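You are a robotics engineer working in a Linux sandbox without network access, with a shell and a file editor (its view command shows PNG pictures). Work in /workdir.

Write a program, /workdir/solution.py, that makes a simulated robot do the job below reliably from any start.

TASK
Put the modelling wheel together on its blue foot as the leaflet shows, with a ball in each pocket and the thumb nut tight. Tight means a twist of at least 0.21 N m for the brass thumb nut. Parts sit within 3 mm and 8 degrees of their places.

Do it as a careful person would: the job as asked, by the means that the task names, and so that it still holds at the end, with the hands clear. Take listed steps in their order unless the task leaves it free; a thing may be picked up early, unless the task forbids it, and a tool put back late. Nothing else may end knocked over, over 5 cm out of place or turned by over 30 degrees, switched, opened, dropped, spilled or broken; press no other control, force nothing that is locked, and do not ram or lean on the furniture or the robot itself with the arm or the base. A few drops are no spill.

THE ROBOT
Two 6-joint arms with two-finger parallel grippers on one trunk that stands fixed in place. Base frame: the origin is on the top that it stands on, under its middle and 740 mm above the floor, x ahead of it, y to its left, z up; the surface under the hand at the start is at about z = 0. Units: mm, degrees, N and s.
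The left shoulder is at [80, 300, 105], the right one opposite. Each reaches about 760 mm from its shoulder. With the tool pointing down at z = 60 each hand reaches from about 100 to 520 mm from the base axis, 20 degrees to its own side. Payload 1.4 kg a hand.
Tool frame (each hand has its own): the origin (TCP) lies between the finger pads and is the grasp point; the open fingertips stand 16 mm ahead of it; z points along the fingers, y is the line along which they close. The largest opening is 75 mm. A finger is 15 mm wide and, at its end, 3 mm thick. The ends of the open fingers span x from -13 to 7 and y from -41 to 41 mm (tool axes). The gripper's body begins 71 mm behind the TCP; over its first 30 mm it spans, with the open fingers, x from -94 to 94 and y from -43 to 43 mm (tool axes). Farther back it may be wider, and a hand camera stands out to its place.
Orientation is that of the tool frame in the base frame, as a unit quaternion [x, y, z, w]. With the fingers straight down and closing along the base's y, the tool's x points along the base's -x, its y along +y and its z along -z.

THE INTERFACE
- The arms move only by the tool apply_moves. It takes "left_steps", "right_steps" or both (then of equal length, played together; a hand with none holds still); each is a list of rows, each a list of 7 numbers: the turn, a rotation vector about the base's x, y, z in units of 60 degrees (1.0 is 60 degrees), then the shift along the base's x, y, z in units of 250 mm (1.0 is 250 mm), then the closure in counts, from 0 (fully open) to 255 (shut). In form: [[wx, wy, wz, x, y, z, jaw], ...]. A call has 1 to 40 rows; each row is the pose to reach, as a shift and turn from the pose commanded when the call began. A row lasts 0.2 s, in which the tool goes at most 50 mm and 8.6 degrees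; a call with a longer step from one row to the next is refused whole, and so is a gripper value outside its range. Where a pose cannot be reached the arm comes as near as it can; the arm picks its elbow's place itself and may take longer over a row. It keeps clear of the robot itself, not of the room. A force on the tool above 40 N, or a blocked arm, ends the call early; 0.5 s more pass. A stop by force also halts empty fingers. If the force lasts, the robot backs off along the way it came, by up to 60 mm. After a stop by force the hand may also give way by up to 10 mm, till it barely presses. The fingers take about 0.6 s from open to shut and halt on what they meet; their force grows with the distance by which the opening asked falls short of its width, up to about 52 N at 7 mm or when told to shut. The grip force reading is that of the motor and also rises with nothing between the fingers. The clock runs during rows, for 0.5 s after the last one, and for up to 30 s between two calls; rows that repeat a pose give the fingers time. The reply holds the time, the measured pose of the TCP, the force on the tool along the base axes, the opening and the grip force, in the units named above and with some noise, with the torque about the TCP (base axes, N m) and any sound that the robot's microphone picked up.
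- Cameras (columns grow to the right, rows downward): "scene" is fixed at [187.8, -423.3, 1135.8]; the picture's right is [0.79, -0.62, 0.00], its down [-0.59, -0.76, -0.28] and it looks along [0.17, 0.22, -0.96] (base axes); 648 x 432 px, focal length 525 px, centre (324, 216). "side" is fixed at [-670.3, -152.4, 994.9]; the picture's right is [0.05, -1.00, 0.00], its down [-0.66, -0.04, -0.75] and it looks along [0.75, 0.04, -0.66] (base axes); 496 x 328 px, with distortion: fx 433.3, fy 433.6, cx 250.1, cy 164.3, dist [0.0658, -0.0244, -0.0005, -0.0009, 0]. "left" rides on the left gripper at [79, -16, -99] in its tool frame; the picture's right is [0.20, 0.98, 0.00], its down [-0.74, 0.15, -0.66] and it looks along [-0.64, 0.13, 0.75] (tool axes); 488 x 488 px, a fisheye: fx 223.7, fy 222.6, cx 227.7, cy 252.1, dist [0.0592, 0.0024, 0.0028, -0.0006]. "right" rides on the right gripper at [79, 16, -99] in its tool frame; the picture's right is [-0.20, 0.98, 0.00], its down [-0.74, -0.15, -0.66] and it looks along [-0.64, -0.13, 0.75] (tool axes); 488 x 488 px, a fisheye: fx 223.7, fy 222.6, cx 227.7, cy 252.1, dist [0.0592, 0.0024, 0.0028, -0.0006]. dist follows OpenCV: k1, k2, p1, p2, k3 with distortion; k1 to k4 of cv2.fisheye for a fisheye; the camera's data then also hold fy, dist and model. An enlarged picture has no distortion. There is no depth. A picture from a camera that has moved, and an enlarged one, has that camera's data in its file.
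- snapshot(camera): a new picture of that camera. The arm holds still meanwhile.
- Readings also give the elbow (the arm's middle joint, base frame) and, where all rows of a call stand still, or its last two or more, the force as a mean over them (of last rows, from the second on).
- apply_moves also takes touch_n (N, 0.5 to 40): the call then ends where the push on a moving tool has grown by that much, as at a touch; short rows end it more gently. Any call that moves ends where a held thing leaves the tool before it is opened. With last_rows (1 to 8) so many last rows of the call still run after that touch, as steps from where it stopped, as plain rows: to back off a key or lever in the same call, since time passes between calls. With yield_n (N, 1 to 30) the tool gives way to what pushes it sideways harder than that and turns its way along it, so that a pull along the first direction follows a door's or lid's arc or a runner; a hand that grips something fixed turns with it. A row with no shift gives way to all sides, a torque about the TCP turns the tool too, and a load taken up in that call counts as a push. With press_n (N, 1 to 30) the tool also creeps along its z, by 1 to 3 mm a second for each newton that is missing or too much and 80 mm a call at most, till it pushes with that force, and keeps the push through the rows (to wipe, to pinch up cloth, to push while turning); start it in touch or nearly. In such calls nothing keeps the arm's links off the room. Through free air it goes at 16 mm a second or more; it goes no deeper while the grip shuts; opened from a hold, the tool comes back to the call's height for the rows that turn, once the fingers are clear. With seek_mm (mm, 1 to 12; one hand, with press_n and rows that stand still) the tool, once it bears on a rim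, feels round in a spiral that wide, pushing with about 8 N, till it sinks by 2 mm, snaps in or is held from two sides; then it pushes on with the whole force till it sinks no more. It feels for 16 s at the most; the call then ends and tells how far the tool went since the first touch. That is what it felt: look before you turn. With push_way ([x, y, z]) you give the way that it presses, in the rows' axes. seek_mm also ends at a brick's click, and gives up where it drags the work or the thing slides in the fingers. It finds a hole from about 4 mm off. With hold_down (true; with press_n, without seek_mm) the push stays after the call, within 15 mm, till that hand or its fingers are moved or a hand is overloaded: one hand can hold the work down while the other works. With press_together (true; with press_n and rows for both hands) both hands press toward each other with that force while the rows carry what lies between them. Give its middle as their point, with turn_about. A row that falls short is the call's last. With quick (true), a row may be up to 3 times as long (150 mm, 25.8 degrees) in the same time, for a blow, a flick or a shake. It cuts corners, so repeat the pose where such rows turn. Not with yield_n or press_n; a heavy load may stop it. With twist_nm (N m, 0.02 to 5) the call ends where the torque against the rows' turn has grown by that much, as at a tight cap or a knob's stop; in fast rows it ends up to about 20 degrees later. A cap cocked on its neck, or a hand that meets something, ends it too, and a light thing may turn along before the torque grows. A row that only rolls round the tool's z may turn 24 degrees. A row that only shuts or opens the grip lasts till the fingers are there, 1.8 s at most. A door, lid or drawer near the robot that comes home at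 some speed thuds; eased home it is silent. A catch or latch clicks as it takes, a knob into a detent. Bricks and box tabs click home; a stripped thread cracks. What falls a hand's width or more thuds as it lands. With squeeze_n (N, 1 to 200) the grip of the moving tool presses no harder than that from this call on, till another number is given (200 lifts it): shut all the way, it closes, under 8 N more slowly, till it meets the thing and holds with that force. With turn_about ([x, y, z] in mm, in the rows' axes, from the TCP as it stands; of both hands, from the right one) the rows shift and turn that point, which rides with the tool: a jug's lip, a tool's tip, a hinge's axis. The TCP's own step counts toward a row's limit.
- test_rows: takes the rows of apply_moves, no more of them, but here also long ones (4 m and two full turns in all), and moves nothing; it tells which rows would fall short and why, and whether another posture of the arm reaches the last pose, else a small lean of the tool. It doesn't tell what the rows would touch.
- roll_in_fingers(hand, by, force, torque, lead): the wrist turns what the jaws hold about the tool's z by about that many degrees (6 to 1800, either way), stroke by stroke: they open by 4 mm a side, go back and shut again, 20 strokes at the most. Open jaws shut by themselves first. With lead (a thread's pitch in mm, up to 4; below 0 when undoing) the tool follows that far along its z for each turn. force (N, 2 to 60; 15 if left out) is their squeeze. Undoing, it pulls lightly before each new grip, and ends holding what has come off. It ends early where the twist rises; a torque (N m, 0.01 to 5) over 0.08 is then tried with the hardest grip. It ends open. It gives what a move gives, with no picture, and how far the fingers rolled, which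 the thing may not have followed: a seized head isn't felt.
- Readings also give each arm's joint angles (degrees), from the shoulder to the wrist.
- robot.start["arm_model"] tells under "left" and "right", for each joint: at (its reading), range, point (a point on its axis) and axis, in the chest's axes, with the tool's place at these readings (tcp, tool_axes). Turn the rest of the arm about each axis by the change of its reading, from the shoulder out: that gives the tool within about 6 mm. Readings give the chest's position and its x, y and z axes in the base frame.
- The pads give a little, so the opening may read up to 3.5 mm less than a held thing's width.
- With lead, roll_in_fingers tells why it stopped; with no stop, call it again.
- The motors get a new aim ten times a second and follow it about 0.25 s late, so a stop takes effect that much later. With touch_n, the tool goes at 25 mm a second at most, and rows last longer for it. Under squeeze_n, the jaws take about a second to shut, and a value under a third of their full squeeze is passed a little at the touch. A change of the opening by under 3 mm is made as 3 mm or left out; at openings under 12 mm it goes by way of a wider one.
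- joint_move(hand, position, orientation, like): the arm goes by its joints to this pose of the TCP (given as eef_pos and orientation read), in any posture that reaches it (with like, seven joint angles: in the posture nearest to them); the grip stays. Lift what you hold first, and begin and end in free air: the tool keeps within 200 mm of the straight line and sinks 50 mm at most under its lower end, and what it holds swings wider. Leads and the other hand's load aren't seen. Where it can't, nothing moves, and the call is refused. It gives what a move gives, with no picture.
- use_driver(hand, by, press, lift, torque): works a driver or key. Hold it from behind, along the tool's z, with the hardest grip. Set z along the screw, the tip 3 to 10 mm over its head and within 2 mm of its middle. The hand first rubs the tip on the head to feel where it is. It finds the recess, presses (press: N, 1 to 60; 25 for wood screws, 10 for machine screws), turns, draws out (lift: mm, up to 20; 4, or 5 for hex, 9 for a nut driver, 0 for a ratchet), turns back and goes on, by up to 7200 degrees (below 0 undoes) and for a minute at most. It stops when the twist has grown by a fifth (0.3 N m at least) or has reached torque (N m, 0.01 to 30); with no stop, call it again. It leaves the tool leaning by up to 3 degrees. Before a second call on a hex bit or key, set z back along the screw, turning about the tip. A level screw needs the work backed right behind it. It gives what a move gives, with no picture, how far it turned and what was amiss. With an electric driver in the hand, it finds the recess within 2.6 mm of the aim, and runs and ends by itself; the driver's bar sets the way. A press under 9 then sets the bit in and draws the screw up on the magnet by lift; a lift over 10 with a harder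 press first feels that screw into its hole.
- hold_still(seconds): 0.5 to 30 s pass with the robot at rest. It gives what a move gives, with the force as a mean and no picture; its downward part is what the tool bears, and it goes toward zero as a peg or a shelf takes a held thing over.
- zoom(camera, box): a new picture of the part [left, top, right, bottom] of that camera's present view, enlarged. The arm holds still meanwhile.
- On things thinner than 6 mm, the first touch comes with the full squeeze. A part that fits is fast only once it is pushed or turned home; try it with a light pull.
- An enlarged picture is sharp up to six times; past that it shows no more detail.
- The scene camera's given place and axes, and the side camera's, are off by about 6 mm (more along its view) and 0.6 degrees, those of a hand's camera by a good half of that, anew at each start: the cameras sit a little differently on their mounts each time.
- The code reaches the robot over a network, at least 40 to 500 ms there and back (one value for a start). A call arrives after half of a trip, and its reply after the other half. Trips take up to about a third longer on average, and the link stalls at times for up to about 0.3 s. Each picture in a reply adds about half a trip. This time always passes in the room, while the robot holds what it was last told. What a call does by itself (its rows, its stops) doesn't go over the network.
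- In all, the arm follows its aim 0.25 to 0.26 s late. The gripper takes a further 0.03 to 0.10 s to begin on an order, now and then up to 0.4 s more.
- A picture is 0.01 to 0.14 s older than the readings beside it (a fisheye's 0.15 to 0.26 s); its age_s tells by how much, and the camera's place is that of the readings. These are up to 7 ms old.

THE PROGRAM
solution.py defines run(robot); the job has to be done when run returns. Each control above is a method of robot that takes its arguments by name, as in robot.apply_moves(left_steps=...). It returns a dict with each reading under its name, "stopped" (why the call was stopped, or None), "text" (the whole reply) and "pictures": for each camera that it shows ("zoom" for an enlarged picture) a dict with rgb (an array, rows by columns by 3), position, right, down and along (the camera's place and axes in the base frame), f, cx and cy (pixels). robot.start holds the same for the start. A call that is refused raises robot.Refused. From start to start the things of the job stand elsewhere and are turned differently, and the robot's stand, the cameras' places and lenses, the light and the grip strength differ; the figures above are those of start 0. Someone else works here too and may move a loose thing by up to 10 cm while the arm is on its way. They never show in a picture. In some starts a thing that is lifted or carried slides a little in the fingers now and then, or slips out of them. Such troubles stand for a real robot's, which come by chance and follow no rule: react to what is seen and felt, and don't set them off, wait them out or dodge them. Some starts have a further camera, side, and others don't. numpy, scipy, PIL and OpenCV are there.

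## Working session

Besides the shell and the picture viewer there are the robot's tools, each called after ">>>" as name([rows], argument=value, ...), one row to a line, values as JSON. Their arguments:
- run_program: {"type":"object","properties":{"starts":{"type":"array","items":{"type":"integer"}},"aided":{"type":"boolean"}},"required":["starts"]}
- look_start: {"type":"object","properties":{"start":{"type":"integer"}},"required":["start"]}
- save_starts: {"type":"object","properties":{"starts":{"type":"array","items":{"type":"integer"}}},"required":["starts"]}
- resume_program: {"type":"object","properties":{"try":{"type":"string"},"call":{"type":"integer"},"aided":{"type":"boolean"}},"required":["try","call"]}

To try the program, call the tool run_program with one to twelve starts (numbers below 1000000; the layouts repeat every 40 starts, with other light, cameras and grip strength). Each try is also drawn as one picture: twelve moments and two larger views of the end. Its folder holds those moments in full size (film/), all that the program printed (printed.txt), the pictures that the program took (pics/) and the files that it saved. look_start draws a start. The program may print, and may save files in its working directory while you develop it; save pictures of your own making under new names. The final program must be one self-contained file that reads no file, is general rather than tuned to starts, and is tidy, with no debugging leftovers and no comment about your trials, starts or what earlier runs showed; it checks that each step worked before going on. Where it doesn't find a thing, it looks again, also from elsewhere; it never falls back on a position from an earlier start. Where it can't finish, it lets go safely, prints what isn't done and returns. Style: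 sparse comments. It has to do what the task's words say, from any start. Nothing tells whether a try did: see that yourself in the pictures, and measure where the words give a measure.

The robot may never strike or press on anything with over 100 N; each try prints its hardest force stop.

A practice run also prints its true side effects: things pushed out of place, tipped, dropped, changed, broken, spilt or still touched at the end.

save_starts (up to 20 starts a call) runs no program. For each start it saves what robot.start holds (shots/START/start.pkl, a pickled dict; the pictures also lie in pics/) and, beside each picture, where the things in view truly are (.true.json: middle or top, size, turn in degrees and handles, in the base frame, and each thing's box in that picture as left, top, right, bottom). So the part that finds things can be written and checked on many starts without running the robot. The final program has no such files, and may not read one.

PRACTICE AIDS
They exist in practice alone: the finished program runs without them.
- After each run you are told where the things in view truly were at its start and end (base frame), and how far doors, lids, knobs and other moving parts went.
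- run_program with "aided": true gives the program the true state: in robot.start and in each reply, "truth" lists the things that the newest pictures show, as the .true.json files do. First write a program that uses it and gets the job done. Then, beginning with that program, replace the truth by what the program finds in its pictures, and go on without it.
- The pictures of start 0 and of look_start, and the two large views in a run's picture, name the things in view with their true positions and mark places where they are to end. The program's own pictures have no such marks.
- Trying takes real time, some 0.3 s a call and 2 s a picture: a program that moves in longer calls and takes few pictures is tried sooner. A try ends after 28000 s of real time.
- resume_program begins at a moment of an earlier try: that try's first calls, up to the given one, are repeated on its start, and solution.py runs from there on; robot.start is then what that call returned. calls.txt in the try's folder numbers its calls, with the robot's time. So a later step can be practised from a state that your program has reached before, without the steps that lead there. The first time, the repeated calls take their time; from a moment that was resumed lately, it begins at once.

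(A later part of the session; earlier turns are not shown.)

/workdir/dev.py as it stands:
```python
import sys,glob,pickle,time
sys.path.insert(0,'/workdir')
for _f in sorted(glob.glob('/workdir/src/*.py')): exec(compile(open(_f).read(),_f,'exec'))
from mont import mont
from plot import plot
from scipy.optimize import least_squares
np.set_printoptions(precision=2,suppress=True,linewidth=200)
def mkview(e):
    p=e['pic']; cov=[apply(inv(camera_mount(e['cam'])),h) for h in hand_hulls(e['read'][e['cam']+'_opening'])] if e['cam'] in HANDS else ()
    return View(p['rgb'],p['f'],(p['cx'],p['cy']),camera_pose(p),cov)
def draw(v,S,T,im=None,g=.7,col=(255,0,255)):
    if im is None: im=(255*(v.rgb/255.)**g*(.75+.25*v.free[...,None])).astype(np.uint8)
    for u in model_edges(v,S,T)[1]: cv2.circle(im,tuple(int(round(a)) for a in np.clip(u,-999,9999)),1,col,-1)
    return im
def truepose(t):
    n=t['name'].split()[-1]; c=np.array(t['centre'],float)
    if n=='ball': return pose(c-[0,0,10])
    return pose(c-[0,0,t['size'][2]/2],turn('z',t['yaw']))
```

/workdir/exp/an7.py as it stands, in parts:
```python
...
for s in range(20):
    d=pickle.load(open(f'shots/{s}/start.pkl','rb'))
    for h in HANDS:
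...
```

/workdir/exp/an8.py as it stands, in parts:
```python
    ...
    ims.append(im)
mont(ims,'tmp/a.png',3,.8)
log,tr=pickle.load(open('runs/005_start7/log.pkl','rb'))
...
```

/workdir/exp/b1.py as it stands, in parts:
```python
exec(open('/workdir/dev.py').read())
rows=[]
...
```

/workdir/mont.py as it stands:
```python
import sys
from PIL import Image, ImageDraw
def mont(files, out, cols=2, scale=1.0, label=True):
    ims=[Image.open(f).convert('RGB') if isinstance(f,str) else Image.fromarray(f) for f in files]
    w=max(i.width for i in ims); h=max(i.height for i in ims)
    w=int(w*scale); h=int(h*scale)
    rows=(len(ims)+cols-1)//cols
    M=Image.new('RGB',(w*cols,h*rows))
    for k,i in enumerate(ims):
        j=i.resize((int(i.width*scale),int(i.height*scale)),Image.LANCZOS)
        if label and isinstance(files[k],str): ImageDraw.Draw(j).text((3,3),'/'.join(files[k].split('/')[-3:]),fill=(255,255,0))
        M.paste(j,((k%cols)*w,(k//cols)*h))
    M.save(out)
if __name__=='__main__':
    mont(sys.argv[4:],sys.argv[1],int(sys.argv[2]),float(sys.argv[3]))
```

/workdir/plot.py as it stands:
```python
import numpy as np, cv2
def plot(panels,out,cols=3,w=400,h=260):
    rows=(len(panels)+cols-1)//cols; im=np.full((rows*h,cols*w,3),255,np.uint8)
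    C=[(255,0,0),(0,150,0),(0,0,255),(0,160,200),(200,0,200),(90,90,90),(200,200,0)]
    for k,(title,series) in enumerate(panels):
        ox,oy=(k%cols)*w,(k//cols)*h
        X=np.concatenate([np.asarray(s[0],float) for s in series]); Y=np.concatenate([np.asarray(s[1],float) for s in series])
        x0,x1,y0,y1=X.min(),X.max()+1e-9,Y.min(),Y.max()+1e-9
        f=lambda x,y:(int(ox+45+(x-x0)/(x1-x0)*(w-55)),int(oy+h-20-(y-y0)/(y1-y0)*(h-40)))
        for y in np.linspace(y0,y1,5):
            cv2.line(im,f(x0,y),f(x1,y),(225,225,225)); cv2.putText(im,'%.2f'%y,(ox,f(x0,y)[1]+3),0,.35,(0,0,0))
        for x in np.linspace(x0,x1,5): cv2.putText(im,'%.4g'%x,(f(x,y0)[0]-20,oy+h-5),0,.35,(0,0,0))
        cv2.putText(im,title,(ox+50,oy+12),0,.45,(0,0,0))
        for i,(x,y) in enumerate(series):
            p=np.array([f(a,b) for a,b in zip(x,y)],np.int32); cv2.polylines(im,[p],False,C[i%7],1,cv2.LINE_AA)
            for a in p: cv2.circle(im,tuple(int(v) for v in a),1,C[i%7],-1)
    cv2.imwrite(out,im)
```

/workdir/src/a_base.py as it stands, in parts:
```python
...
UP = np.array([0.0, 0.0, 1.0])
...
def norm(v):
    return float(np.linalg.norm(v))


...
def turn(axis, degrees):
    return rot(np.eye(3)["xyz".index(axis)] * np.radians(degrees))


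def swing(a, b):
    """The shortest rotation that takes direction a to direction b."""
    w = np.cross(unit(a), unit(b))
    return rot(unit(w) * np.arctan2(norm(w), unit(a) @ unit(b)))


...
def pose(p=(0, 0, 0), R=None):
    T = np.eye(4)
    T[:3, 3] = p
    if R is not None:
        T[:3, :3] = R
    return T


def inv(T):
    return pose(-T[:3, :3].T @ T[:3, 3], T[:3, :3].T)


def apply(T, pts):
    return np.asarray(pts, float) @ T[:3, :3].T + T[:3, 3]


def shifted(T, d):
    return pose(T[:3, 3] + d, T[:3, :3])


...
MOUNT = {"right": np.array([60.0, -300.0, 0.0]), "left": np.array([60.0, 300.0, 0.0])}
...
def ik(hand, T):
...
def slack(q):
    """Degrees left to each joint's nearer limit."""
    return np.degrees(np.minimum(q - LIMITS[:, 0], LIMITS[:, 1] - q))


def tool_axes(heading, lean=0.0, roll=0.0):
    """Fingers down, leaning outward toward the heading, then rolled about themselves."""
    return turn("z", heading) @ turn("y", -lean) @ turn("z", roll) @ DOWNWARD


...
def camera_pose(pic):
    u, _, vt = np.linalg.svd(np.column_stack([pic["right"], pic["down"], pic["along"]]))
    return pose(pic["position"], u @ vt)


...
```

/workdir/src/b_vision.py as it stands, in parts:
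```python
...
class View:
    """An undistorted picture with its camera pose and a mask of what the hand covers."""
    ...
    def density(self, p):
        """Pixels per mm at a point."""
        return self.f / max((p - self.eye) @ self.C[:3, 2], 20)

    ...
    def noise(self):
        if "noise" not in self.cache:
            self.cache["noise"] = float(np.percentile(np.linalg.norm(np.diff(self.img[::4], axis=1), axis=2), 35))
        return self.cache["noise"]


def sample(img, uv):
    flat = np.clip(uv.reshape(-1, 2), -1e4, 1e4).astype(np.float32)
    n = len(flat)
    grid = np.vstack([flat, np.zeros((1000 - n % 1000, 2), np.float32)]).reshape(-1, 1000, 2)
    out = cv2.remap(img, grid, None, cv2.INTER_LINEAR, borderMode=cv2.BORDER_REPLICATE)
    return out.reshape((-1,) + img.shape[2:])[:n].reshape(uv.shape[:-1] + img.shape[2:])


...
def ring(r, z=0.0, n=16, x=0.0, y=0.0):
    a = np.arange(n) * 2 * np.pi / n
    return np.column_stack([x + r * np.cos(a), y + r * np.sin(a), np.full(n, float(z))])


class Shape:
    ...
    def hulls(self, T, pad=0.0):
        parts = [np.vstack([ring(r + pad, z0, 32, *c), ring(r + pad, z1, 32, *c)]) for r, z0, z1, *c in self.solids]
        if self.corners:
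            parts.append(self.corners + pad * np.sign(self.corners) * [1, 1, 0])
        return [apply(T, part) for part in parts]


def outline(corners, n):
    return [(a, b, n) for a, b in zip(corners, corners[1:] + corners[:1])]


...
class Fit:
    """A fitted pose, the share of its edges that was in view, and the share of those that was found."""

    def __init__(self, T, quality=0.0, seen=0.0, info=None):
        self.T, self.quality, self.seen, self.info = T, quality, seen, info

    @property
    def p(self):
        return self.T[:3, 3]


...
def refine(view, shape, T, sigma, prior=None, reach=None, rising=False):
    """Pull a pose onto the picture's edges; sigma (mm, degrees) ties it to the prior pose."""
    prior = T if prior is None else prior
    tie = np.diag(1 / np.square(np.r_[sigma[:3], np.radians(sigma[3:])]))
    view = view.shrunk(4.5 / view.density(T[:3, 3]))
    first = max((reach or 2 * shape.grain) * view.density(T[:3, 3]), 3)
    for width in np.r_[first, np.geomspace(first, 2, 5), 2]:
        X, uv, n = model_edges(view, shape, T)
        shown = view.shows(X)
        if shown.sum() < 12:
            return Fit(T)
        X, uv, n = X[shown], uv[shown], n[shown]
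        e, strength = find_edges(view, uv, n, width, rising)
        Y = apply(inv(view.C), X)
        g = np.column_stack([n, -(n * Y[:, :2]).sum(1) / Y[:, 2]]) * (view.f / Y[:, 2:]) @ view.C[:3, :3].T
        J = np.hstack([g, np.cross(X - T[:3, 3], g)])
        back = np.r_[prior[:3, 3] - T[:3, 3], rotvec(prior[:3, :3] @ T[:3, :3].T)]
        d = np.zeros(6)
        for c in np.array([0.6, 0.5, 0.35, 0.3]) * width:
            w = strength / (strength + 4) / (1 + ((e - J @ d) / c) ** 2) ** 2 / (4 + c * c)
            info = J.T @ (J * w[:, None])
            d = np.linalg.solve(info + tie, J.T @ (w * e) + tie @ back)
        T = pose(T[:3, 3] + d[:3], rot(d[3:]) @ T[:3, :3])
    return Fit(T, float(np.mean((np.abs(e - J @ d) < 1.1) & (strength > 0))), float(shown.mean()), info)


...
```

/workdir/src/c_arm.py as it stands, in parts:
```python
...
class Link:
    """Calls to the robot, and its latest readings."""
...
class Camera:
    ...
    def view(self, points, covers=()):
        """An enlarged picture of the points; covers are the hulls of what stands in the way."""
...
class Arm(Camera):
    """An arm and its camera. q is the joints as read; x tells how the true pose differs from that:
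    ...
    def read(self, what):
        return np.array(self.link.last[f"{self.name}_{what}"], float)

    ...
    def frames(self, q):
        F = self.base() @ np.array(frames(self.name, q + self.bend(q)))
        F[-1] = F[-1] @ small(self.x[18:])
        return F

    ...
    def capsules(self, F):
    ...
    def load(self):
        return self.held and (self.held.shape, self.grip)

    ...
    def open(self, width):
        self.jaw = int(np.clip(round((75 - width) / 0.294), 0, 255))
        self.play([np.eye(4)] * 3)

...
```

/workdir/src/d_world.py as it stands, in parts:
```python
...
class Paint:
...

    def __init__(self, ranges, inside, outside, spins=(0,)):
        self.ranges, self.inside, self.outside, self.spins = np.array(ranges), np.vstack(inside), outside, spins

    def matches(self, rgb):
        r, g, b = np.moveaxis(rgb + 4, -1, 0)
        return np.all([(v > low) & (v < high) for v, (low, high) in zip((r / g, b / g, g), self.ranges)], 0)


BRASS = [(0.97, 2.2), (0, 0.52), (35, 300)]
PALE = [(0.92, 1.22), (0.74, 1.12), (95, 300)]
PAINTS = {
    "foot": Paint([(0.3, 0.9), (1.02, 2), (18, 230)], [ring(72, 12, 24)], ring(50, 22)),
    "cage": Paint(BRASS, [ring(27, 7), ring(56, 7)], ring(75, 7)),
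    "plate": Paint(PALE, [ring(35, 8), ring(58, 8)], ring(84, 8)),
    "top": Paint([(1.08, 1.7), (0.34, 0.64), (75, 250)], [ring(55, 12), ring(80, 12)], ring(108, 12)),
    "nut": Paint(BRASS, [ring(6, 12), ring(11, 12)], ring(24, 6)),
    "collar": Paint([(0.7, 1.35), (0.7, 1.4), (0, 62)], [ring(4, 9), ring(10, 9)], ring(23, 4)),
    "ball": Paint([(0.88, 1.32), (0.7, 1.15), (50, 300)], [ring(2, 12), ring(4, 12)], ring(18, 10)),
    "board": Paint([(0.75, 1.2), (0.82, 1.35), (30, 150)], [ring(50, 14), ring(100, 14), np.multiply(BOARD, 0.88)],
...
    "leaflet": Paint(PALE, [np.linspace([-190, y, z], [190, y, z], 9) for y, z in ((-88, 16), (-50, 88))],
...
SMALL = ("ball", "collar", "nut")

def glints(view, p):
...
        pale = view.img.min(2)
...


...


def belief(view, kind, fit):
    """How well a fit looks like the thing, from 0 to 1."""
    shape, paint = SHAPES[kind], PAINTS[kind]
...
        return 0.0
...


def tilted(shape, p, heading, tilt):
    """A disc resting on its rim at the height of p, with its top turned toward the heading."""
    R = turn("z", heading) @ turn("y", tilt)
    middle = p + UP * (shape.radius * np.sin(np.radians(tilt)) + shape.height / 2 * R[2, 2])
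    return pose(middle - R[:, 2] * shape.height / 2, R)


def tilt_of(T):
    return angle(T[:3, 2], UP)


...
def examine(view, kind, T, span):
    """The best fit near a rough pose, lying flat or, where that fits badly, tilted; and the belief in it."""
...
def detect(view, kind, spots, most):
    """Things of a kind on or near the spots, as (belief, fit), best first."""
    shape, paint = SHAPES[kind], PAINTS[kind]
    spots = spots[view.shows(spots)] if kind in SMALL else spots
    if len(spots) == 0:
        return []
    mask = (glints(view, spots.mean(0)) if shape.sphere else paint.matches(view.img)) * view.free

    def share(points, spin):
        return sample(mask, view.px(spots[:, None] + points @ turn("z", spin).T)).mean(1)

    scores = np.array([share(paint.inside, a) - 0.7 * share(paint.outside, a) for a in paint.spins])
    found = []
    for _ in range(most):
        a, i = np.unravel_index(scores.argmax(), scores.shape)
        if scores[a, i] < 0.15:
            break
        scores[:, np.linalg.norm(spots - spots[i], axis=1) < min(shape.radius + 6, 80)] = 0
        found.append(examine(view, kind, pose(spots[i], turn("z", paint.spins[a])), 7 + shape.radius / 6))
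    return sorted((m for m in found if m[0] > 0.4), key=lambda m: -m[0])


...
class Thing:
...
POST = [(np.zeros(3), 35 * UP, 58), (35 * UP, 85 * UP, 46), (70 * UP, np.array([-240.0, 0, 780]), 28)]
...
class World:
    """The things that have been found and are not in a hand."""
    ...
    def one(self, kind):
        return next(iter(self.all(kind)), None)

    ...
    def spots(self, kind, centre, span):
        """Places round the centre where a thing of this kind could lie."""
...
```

```bash
cd /workdir
python - <<'E'
s=open('src/d_world.py').read()
a=s.index('def belief('); b=s.index('def tilted(')
s=s[:a]+'''def silhouette(view, shape, T):
    """Pixels inside a small thing's outline, and in a band round it."""
    middle = apply(T, UP * shape.height / 2)
    rim = middle + ring(10, 0, 24) @ swing(UP, view.eye - middle).T if shape.sphere else shape.hulls(T)[0]
    centre, rays = view.px(middle), ring(1, 0, 32)[:, :2]
    sides = ConvexHull(view.px(rim) - centre).equations
    edge = rays / np.max(rays @ sides[:, :2].T / -sides[:, 2], axis=1, keepdims=True)
    bands = [np.vstack([centre + k * edge for k in ks]) for ks in (np.sqrt(np.linspace(0.02, 0.75, 12)), (1.25, 1.45))]
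    return [uv[sample(view.free, uv) > 0.5] for uv in bands]


def belief(view, kind, fit):
    """How well a fit looks like the thing, from 0 to 1."""
    shape, paint = SHAPES[kind], PAINTS[kind]
    if kind not in SMALL:
        colours = view.colours(apply(fit.T, paint.inside))
        return fit.quality * fit.seen ** 0.2 * (paint.matches(colours).sum() > 0.3 * len(colours))
    inside, outside = silhouette(view, shape, fit.T)
    if len(inside) < 80 or len(outside) < 10:
        return 0.0
    own, around = sample(view.img, inside), sample(view.img, outside)
    if not shape.sphere:
        contrast = paint.matches(own).mean() - paint.matches(around).mean()
        return (fit.quality + contrast) / 2 * (contrast > 0.35) * fit.seen ** 0.2
    glint = sample(glints(view, fit.p), inside).mean()
    plain = np.mean(np.abs(np.log((around[:, 1] + 8) / (np.median(around[:, 1]) + 8))) < 0.35)
    steel = min(paint.matches(own).mean() / 0.55, 1) * min(glint / 0.04, 1) * min(plain / 0.7, 1)
    return min(fit.quality + 0.3, 1) * steel * fit.seen ** 0.2


'''+s[b:]
a=s.index('def glints('); b=s.index('def silhouette(')
s=s[:a]+'''def glints(view, p):
    """Where the picture has small white spots, much brighter than their surroundings."""
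    size = 4 * int(np.clip(3.5 * view.density(p), 1, 30)) + 1
    if ("glints", size) not in view.cache:
        pale = view.img.min(2)
        around = cv2.morphologyEx(view.img[..., 1], cv2.MORPH_OPEN, np.ones((size, size), np.uint8))
        bright = pale > np.minimum(1.3 * around + 35, 0.5 * around + 125)
        view.cache["glints", size] = np.float32(bright & (pale > 0.72 * view.img.max(2)))
    return view.cache["glints", size]


'''+s[b:]
s=s.replace('''ring(132, 14, 4), range(0, 90, 6)),''','''np.vstack([np.linspace(a, b, 5) for a, b, _ in outline(BOARD, 0)]) * 1.16, range(0, 90, 6)),''')
s=s.replace('''[(0.78, 1.15), (0.86, 1.3), (30, 150)]''','''[(0.75, 1.2), (0.82, 1.35), (30, 150)]''')
s=s.replace('''[ring(10, 12), ring(10, 0), ring(15.4, 6)]''','''[ring(6, 12), ring(11, 12)]''').replace('''[ring(9, 9), ring(9, 0), ring(14.1, 4.5)]''','''[ring(4, 9), ring(10, 9)]''')
open('src/d_world.py','w').write(s)
E
cat > exp/b2.py <<'E'
exec(open('/workdir/dev.py').read())
bad=[]
def hull(a,b,r): 
    d=np.vstack([ring(1.05,0,8),ring(.75,.75,8),ring(.75,-.75,8)])*(r+12); return np.vstack([a+d,b+d])
class R: pass
for s in [int(a) for a in sys.argv[1:]] or (0,1,3,5,9,11,12,13,15,17,18):
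    log,tr=pickle.load(open(f'runs/006_start{s}/log.pkl','rb'))
    r=R(); r.start=pickle.load(open(f'shots/{s}/start.pkl','rb')); L=Link(r); caps=list(POST)
    for h,sg in (('left',1),('right',-1)):
        a=Arm(L,h); b=105*sg if (s,h)!=(5,'left') else 10
        caps+=a.capsules(a.frames(ik(h,pose(MOUNT[h]+turn('z',b)@[200,0,160],tool_axes(b,5)))))
    W=World()
    def mk(e,things=True):
        p=e['pic']; C=camera_pose(p); cov=[hull(*c) for c in caps]+[h for t in W.things if things and t.kind!='board' for h in t.shape.hulls(t.T,3)]
        return View(p['rgb'],p['f'],(p['cx'],p['cy']),C,[apply(inv(C),h) for h in cov])
    v=mk([e for e in log if e['tag'][0]=='snap'][0]); out=[]; t0=time.time()
    def near(kind,f):
        c=apply(f.T,[0,0,SHAPES[kind].height/2])
        return min([(norm((c-t['centre'])[:2]),t['yaw'],t['tilt']) for t in tr if t['name'].endswith(kind)],default=(999,0,0))
    for kind in ('leaflet','board','foot','plate','top','cage'):
        F=detect(v,kind,W.spots(kind,np.array([450,-150,0]),680),4)
        out.append(kind+' '+' '.join(f"{b:.2f}"+('!' if near(kind,f)[0]>33 else '')+(f'/t{tilt_of(f.T):.0f}' if tilt_of(f.T)>3 else '') for b,f in F[:2]))
        if F: W.things.append(Thing(kind,F[0][1].T))
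    print(s,' | '.join(out)); out=[]
    for kind in SMALL:
        good={};wrong=[]
        for e in log:
            if e['tag'][0]!='tile': continue
            v=mk(e); sp=W.spots(kind,W.one('board').p if W.one('board') else np.array([300,0,0]),450)
            for b,f in detect(v,kind,sp,10 if kind=='ball' else 3):
                d=near(kind,f)
                if d[0]<32: good.setdefault(d[1:],[]).append(f"{b:.2f}"+(f"/t{tilt_of(f.T):.0f}" if tilt_of(f.T)>3 else ''))
                else: wrong.append(round(float(b),2))
                if d[0]>=32 and b>.55 or d[0]<32 and (b<.7 or d[2]>5 and kind!='ball'):
                    u=v.px(f.p+5*UP); z=View(cv2.resize(cv2.getRectSubPix(v.rgb,(70,70),tuple(map(float,u))),(140,140)),v.f*2,(v.centre-u+34.5)*2,v.C)
                    im=draw(z,SHAPES[kind],f.T) if d[0]<32 else draw(z,SHAPES[kind],shifted(f.T,[99,0,0])); cv2.putText(im,f'{s}{kind[0]} {b:.2f}',(2,12),0,.45,(0,255,0) if d[0]<32 else (255,0,0)); bad.append(im)
        out.append(kind+' '+' '.join(max(g) for g in good.values())+(' WRONG '+str(sorted(wrong)[::-1][:3]) if wrong else ''))
    print('    ',' | '.join(out),round(time.time()-t0,1))
if bad: mont(bad[:60],'tmp/a.png',10,1)
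E
python exp/b2.py
```

```text
0 leaflet 0.89 0.50! | board 1.00 0.56! | foot 0.92 | plate 0.98 0.69!/t15 | top 0.92 | cage 0.98
     ball 0.97 1.00 1.00 1.00 0.90 0.86 WRONG [0.63, 0.62] | collar 0.67/t90 WRONG [0.6] | nut 0.97 7.3
1 leaflet 0.94 0.40! | board 0.88 0.54! | foot 0.92 | plate 0.96 0.64!/t17 | top 0.85 | cage 0.96
     ball 0.86 0.90 0.88 0.88 0.86 0.86 WRONG [0.59, 0.55] | collar 0.95 WRONG [0.61, 0.48, 0.45] | nut 0.94 7.6
3 leaflet 0.97 0.41! | board 1.00 | foot 0.95 | plate 0.49! 0.42!/t14 | top 0.93 | cage 0.98
     ball 1.00 1.00 0.93 0.88 1.00 0.95 WRONG [0.74, 0.74, 0.72] | collar 0.88 WRONG [0.62, 0.6, 0.58] | nut 0.68/t91 7.3
5 leaflet 0.89 0.50! | board 0.84 0.44! | foot 0.96 | plate 0.97 0.47! | top 0.96 | cage 0.97
     ball 0.99 1.00 0.95 0.79 0.78 1.00 WRONG [0.68] | collar  WRONG [0.56, 0.55, 0.54] | nut 0.92 6.9
9 leaflet 0.78 0.51! | board 0.97 0.45! | foot 0.95 | plate 0.97 0.62! | top 0.98 | cage 0.95
     ball 1.00 0.82 0.82 0.91 0.90 0.79 WRONG [0.9, 0.61] | collar 0.97 WRONG [0.58, 0.58, 0.57] | nut 0.94 7.4
11 leaflet 0.75 0.52! | board 0.97 | foot 0.94 | plate 0.97 0.63! | top 0.89 | cage 0.98
     ball 1.00 1.00 1.00 1.00 0.88 0.84 | collar 0.94 WRONG [0.76, 0.75, 0.69] | nut 0.91 6.4
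12 leaflet 0.80 0.59! | board 0.54! | foot 0.95 | plate 0.96 0.56! | top 0.92 | cage 0.97
     ball 0.88 1.00 0.93 0.87 0.80 0.99 | collar 0.96 WRONG [0.54, 0.52, 0.46] | nut 0.94 6.2
13 leaflet 0.87 0.45! | board 0.97 0.48! | foot 0.95 | plate 0.94 0.56! | top 0.93 | cage 0.98
     ball 0.90 0.88 0.82 0.80 0.97 0.88 | collar 0.79 WRONG [0.84, 0.78, 0.75] | nut 0.89 6.6
15 leaflet 0.96 0.46! | board 0.91 | foot 0.96 | plate 0.95 0.55! | top 0.91 | cage 0.96/t12
     ball 0.78 1.00 0.90 1.00 0.93 0.86 WRONG [0.78] | collar 0.91 WRONG [0.57, 0.54, 0.53] | nut 0.97 6.3
17 leaflet 0.99 0.45! | board 0.92 | foot 0.93 | plate 0.94 0.64!/t16 | top 0.91 | cage 0.96/t16
     ball 1.00 0.72 0.84 0.84 0.83 0.84 | collar 0.92 WRONG [0.55, 0.44] | nut 0.96 6.3
18 leaflet 0.94 0.48! | board 0.42! | foot 0.94 | plate 0.97 | top 0.94 | cage 
     ball 1.00 | collar 0.87/t30 WRONG [0.6, 0.56, 0.55] | nut  5.6
```

View /workdir/tmp/a.png

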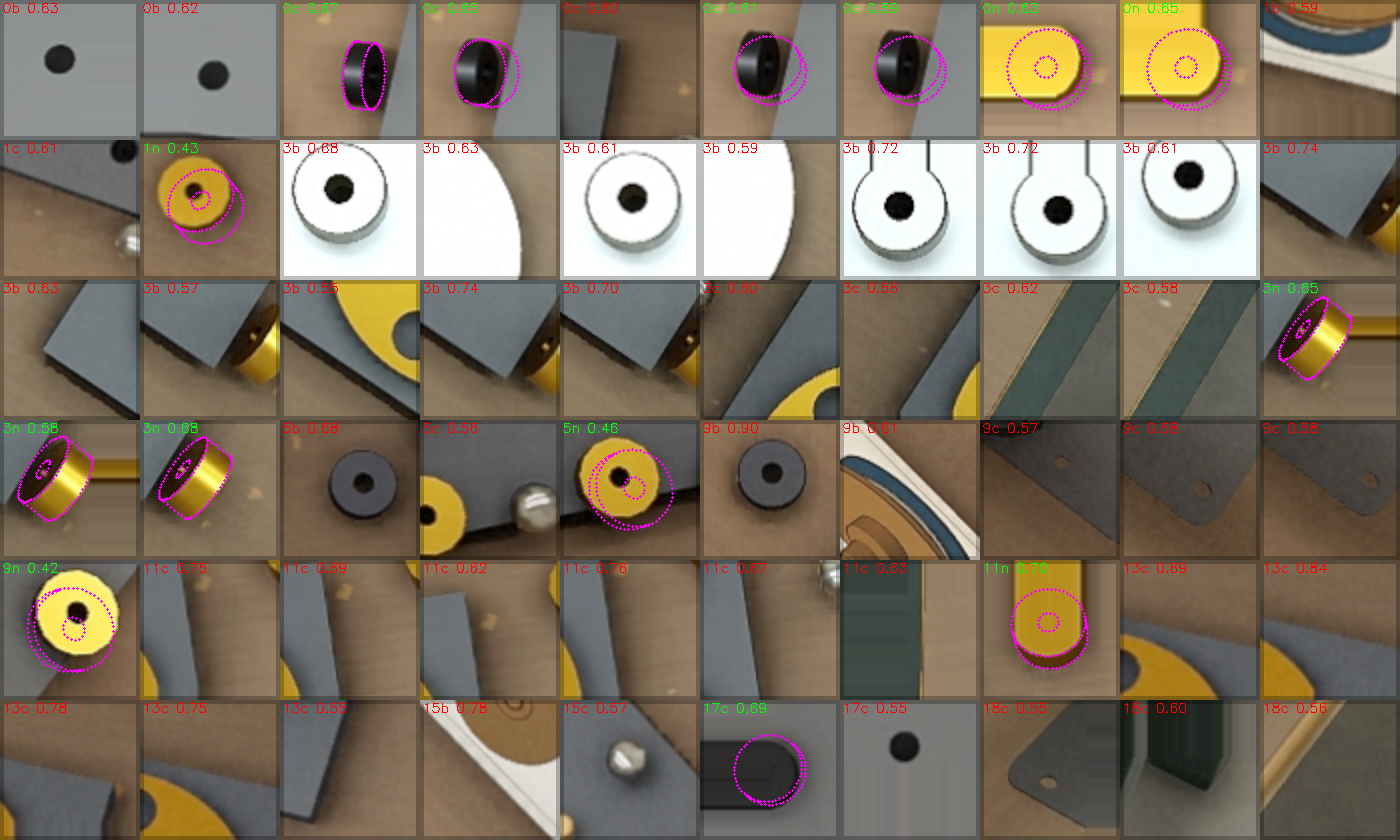

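```bash
cd /workdir && python - <<'E'
s=open('src/d_world.py').read()
s=s.replace('''bright = pale > np.minimum(1.3 * around + 35, 0.5 * around + 125)''','''bright = pale > np.clip(1.3 * around + 35, 135, 0.5 * around + 140)''')
s=s.replace('''        contrast = paint.matches(own).mean() - paint.matches(around).mean()
        return (fit.quality + contrast) / 2 * (contrast > 0.35) * fit.seen ** 0.2
''','''        alone = 1 - (alike(around, np.median(own, 0)) & paint.matches(around)).mean()
        return (0.3 + 0.7 * fit.quality) * min(paint.matches(own).mean() / 0.7, 1) * alone * fit.seen ** 0.2
''')
s=s.replace('''def glints(''','''def alike(a, b):
    return np.linalg.norm(np.log((a + 10) / (b + 10)), axis=-1) < 0.24


def glints(''',1)
a=s.index('    mask = (glints('); b=s.index('    found = []')
s=s[:a]+'''
    def score(spin):
        inner, outer = (view.px(spots[:, None] + P @ turn("z", spin).T) for P in (paint.inside, paint.outside))
        own = sample(view.img, inner)
        hit = (sample(glints(view, spots.mean(0)), inner) if shape.sphere else paint.matches(own))
        same = alike(sample(view.img, outer), np.median(own, 1, keepdims=True))
        return (hit * sample(view.free, inner)).mean(1) - np.where(sample(view.free, outer), same, 0.6).mean(1)

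    scores = np.array([score(spin) for spin in paint.spins])
'''+s[b:]
s=s.replace('''    return sorted((m for m in found if m[0] > 0.4), key=lambda m: -m[0])''','''    whole = 0.8 if kind in SMALL else 0.3
    return sorted((m for m in found if m[0] > 0.45 and m[1].seen > whole), key=lambda m: -m[0])''')
s=s.replace('''[(0.7, 1.35), (0.7, 1.4), (0, 62)]''','''[(0.7, 1.3), (0.78, 1.4), (0, 100)]''').replace("BRASS = [(0.97, 2.2), (0, 0.52), (35, 300)]","BRASS = [(0.97, 2.6), (0, 0.52), (18, 300)]")
s=s.replace('''[(0.75, 1.2), (0.82, 1.35), (30, 150)]''','''[(0.75, 1.25), (0.8, 1.35), (30, 150)]''')
open('src/d_world.py','w').write(s)
s=open('exp/b2.py').read()
s=s.replace("680),4)","680),6)").replace("else 3)","else 5)")
open('exp/b2.py','w').write(s)
E
python exp/b2.py
```

```text
0 leaflet 0.89 0.59! | board 1.00 | foot 0.92 | plate 0.98 0.69!/t15 | top 0.92 | cage 0.98
     ball 0.97 1.00 1.00 1.00 0.90 0.88 | collar 0.81/t90 WRONG [0.56, 0.46] | nut 0.98 8.2
1 leaflet  | board 0.88 | foot 0.92 | plate 0.96 | top 0.85 | cage 0.96
     ball 0.86 0.90 0.88 0.88 0.86 0.86 WRONG [0.84, 0.8, 0.68] | collar 0.99 WRONG [0.72, 0.63, 0.61] | nut 0.96 WRONG [0.75, 0.57, 0.52] 10.2
3 leaflet 0.94 | board 1.00 0.55! | foot 0.95 | plate 0.49! | top 0.93 | cage 0.98
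     ball 1.00 0.99 0.93 0.90 1.00 0.95 WRONG [0.72, 0.65, 0.59] | collar 1.00 WRONG [0.69, 0.63, 0.47] | nut 0.79/t91 9.7
5 leaflet 0.89 0.60! | board 0.84 | foot 0.96 | plate 0.97 0.47! | top 0.96 | cage 0.97
     ball 1.00 0.98 0.80 0.79 0.97 1.00 | collar 0.98 WRONG [0.74, 0.65, 0.6] | nut 0.94 8.1
9 leaflet 0.78 0.51! | board 0.97 | foot 0.95 | plate 0.97 0.62! | top 0.98 | cage 0.95
     ball 1.00 0.82 0.82 0.91 0.89 0.79 | collar 0.99 WRONG [0.58] | nut 0.96 8.4
11 leaflet 0.75 0.67! | board 0.97 0.56! | foot 0.94 | plate 0.97 | top 0.89 | cage 0.98
     ball 1.00 1.00 1.00 1.00 0.90 0.88 | collar 0.68/t24 WRONG [0.67] | nut 0.97 7.7
12 leaflet 0.80 0.62! | board 0.99 | foot 0.95 | plate 0.96 0.56! | top 0.92 | cage 0.97
     ball 0.87 0.86 0.93 0.84 0.99 0.82 | collar 0.96 WRONG [0.86, 0.73] | nut 0.98 7.7
13 leaflet 0.66! 0.54! | board 0.97 0.48! | foot 0.95 | plate 0.94 0.56! | top 0.93 | cage 0.98
     ball 0.88 0.88 0.82 0.80 0.97 0.88 WRONG [0.79, 0.72, 0.68] | collar 0.99 WRONG [0.81, 0.8, 0.77] | nut 0.96 WRONG [0.72, 0.55, 0.53] 9.4
15 leaflet 0.96 0.46! | board 0.91 0.54! | foot 0.96 | plate 0.95 0.55! | top 0.91 | cage 0.96/t12
     ball 0.76 1.00 0.93 1.00 0.93 0.86 | collar 0.92 WRONG [0.68, 0.49, 0.49] | nut 0.97 8.1
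17 leaflet  | board 0.92 | foot 0.93 | plate 0.94 0.64!/t16 | top 0.91 | cage 0.96/t16
     ball 0.72 1.00 0.85 0.84 0.84 0.82 WRONG [0.8, 0.76, 0.7] | collar 0.98 WRONG [0.74, 0.71, 0.7] | nut 1.00 WRONG [0.59, 0.56, 0.49] 11.0
18 leaflet  | board  | foot 0.94 | plate 0.97 0.57!/t16 | top 0.94 | cage 
     ball 1.00 1.00 1.00 WRONG [0.93, 0.86, 0.82] | collar 0.92 WRONG [0.81, 0.77, 0.56] | nut  WRONG [0.51, 0.47, 0.45] 9.7
```

View /workdir/tmp/a.png

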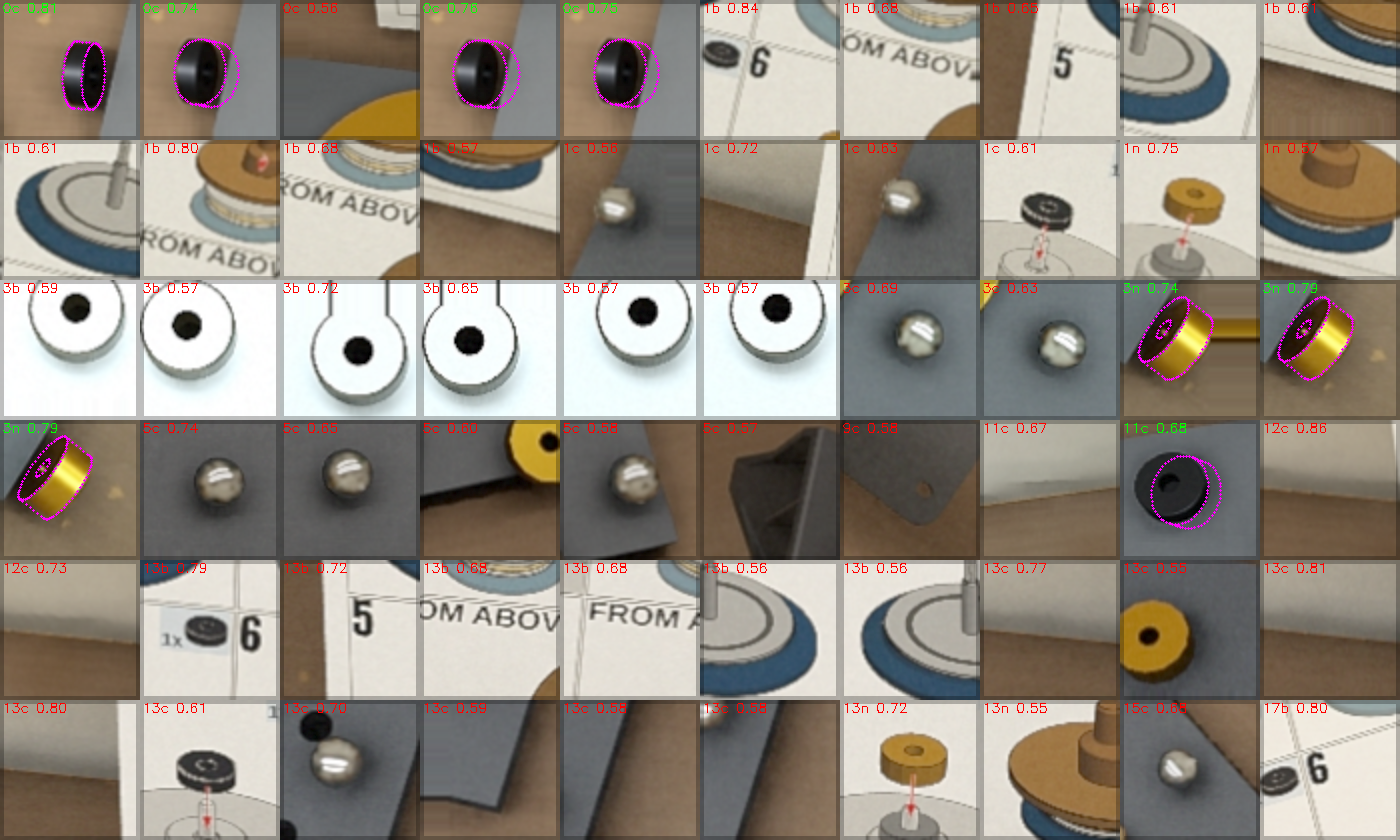

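```bash
cd /workdir && python - <<'E'
s=open('src/d_world.py').read()
a=s.index('def alike('); b=s.index('def glints(')
s=s[:a]+s[b:]
s=s.replace('''    def __init__(self, ranges, inside, outside, spins=(0,)):
        self.ranges, self.inside, self.outside, self.spins = np.array(ranges), np.vstack(inside), outside, spins
''','''    def __init__(self, ranges, inside, outside, spins=(0,), lighter=9.0):
        self.ranges, self.inside, self.outside = np.array(ranges), np.vstack(inside), outside
        self.spins, self.lighter = spins, lighter
''')
s=s.replace('''self.ranges)], 0)

''','''self.ranges)], 0)

    def goes_on(self, own, around):
        """The share of the surroundings that has this colour too and is not much lighter."""
        dark = around[..., 1] < self.lighter * np.median(own[..., 1], -1, keepdims=True)
        return np.mean(self.matches(around) & dark, -1)

''',1)
s=s.replace("ring(23, 4)),","ring(23, 4), lighter=1.3),").replace("ring(18, 10)),","ring(18, 10), lighter=0),")
s=s.replace('''        alone = 1 - (alike(around, np.median(own, 0)) & paint.matches(around)).mean()
        return (0.3 + 0.7 * fit.quality) * min(paint.matches(own).mean() / 0.7, 1) * alone * fit.seen ** 0.2
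''','''        colour = min(paint.matches(own).mean() / 0.7, 1) * (1 - paint.goes_on(own, around))
        return (fit.quality + min(fit.sharpness / 0.6, 1)) / 2 * colour * fit.seen ** 0.2
''')
s=s.replace('''        same = alike(sample(view.img, outer), np.median(own, 1, keepdims=True))
        return (hit * sample(view.free, inner)).mean(1) - np.where(sample(view.free, outer), same, 0.6).mean(1)
''','''        same = np.maximum(paint.goes_on(own, sample(view.img, outer)), 0.6 - 0.6 * sample(view.free, outer).mean(1))
        return (hit * sample(view.free, inner)).mean(1) - same
''')
s=s.replace("hit = (sample(glints(view, spots.mean(0)), inner) if shape.sphere else paint.matches(own))","hit = sample(glints(view, spots.mean(0)), inner) if shape.sphere else paint.matches(own)")
s=s.replace("np.clip(1.3 * around + 35, 135, 0.5 * around + 140)","np.clip(1.3 * around + 35, 135, 0.5 * around + 140)")
open('src/d_world.py','w').write(s)
s=open('src/b_vision.py').read()
s=s.replace('''    """A fitted pose, the share of its edges that was in view, and the share of those that was found."""

    def __init__(self, T, quality=0.0, seen=0.0, info=None):
        self.T, self.quality, self.seen, self.info = T, quality, seen, info
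''','''    """A fitted pose, the share of its edges in view, and the shares of those that were found and that were sharp."""

    def __init__(self, T, seen=0.0, quality=0.0, sharpness=0.0, info=None):
        self.T, self.seen, self.quality, self.sharpness, self.info = T, seen, quality, sharpness, info
''')
s=s.replace('''    return Fit(T, float(np.mean((np.abs(e - J @ d) < 1.1) & (strength > 0))), float(shown.mean()), info)''','''    strength = strength * (np.abs(e - J @ d) < 1.1)
    return Fit(T, shown.mean(), np.mean(strength > 0), np.minimum(strength / (6 + 2 * view.noise()), 1).mean(), info)''')
open('src/b_vision.py','w').write(s)
E
python exp/b2.py; python - <<'E'
exec(open('/workdir/dev.py').read())
log,tr=pickle.load(open(f'/workdir/runs/006_start3/log.pkl','rb')); v=mkview([e for e in log if e['tag'][0]=='snap'][0])
T=truepose([t for t in tr if 'plate' in t['name']][0]); print(v.colours(apply(T,PAINTS['plate'].inside))[::6]); b,f=examine(v,'plate',T,18); print(b,f.quality)
E
```

```text
0 leaflet 0.89 0.59! | board 1.00 | foot 0.92 | plate 0.98 0.69!/t15 | top 0.92 | cage 0.98
     ball 0.97 1.00 1.00 1.00 0.90 0.88 | collar 0.83/t30 WRONG [0.45] | nut 0.99 7.8
1 leaflet 0.94 | board 0.88 0.54! | foot 0.92 | plate 0.96 0.64!/t17 | top 0.85 | cage 0.96
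     ball 0.86 0.90 0.88 0.88 0.86 0.86 | collar 0.99 | nut 0.97 8.1
3 leaflet 0.94 0.60 | board 1.00 | foot 0.95 | plate 0.99 0.49! | top 0.93 | cage 0.98
     ball 1.00 0.99 0.93 0.90 1.00 0.95 | collar 1.00 | nut 0.85/t91 8.4
5 leaflet 0.89 0.54! | board 0.84 | foot 0.96 | plate 0.97 0.47! | top 0.96 | cage 0.97
     ball 1.00 0.98 0.80 0.79 0.97 1.00 | collar 0.98 WRONG [0.69, 0.66, 0.62] | nut 0.96 8.5
9 leaflet 0.78 0.50! | board 0.97 0.59! | foot 0.95 | plate 0.97 0.62! | top 0.98 | cage 0.95
     ball 1.00 0.82 0.82 0.91 0.89 0.79 | collar 0.99 | nut 0.97 8.2
11 leaflet 0.75 0.52! | board 0.97 | foot 0.94 | plate 0.97 0.62! | top 0.89 | cage 0.98
     ball 1.00 1.00 1.00 0.99 0.93 0.84 | collar 0.99 WRONG [0.73, 0.64] | nut 0.98 7.8
12 leaflet 0.80 0.59! | board 0.99 0.56! | foot 0.95 | plate 0.96 0.56! | top 0.92 | cage 0.97
     ball 0.95 0.87 0.93 0.84 0.99 0.82 | collar 0.97 WRONG [0.83, 0.78] | nut 0.98 7.6
13 leaflet 0.87 | board 0.97 0.53! | foot 0.95 | plate 0.94 0.56! | top 0.93 | cage 0.98
     ball 0.88 0.88 0.82 0.80 0.97 0.88 | collar 0.99 WRONG [0.86, 0.84, 0.81] | nut 0.97 8.5
15 leaflet 0.96 0.46! | board 0.91 0.61! | foot 0.96 | plate 0.95 0.55! | top 0.91 | cage 0.96/t12
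     ball 0.78 1.00 0.90 1.00 0.93 0.86 | collar 0.94 | nut 0.98 7.8
17 leaflet 0.99 0.53! | board 0.92 | foot 0.93 | plate 0.94 0.64!/t16 | top 0.91 | cage 0.96/t16
     ball 0.72 1.00 0.84 0.84 0.83 0.82 | collar 0.98 WRONG [0.8, 0.76, 0.76] | nut 1.00 8.0
18 leaflet 0.94 0.56! | board  | foot 0.94 | plate 0.97 | top 0.94 | cage 
     ball 1.00 1.00 1.00 | collar 0.94 WRONG [0.84, 0.5] | nut  7.5
[[225.16 246.15 250.7 ]
 [239.25 254.4  254.7 ]
 [226.39 247.79 252.74]
 [241.81 254.7  254.9 ]
 [137.69 134.29 129.01]
 [229.89 251.99 254.43]]
1.0 1.0
```

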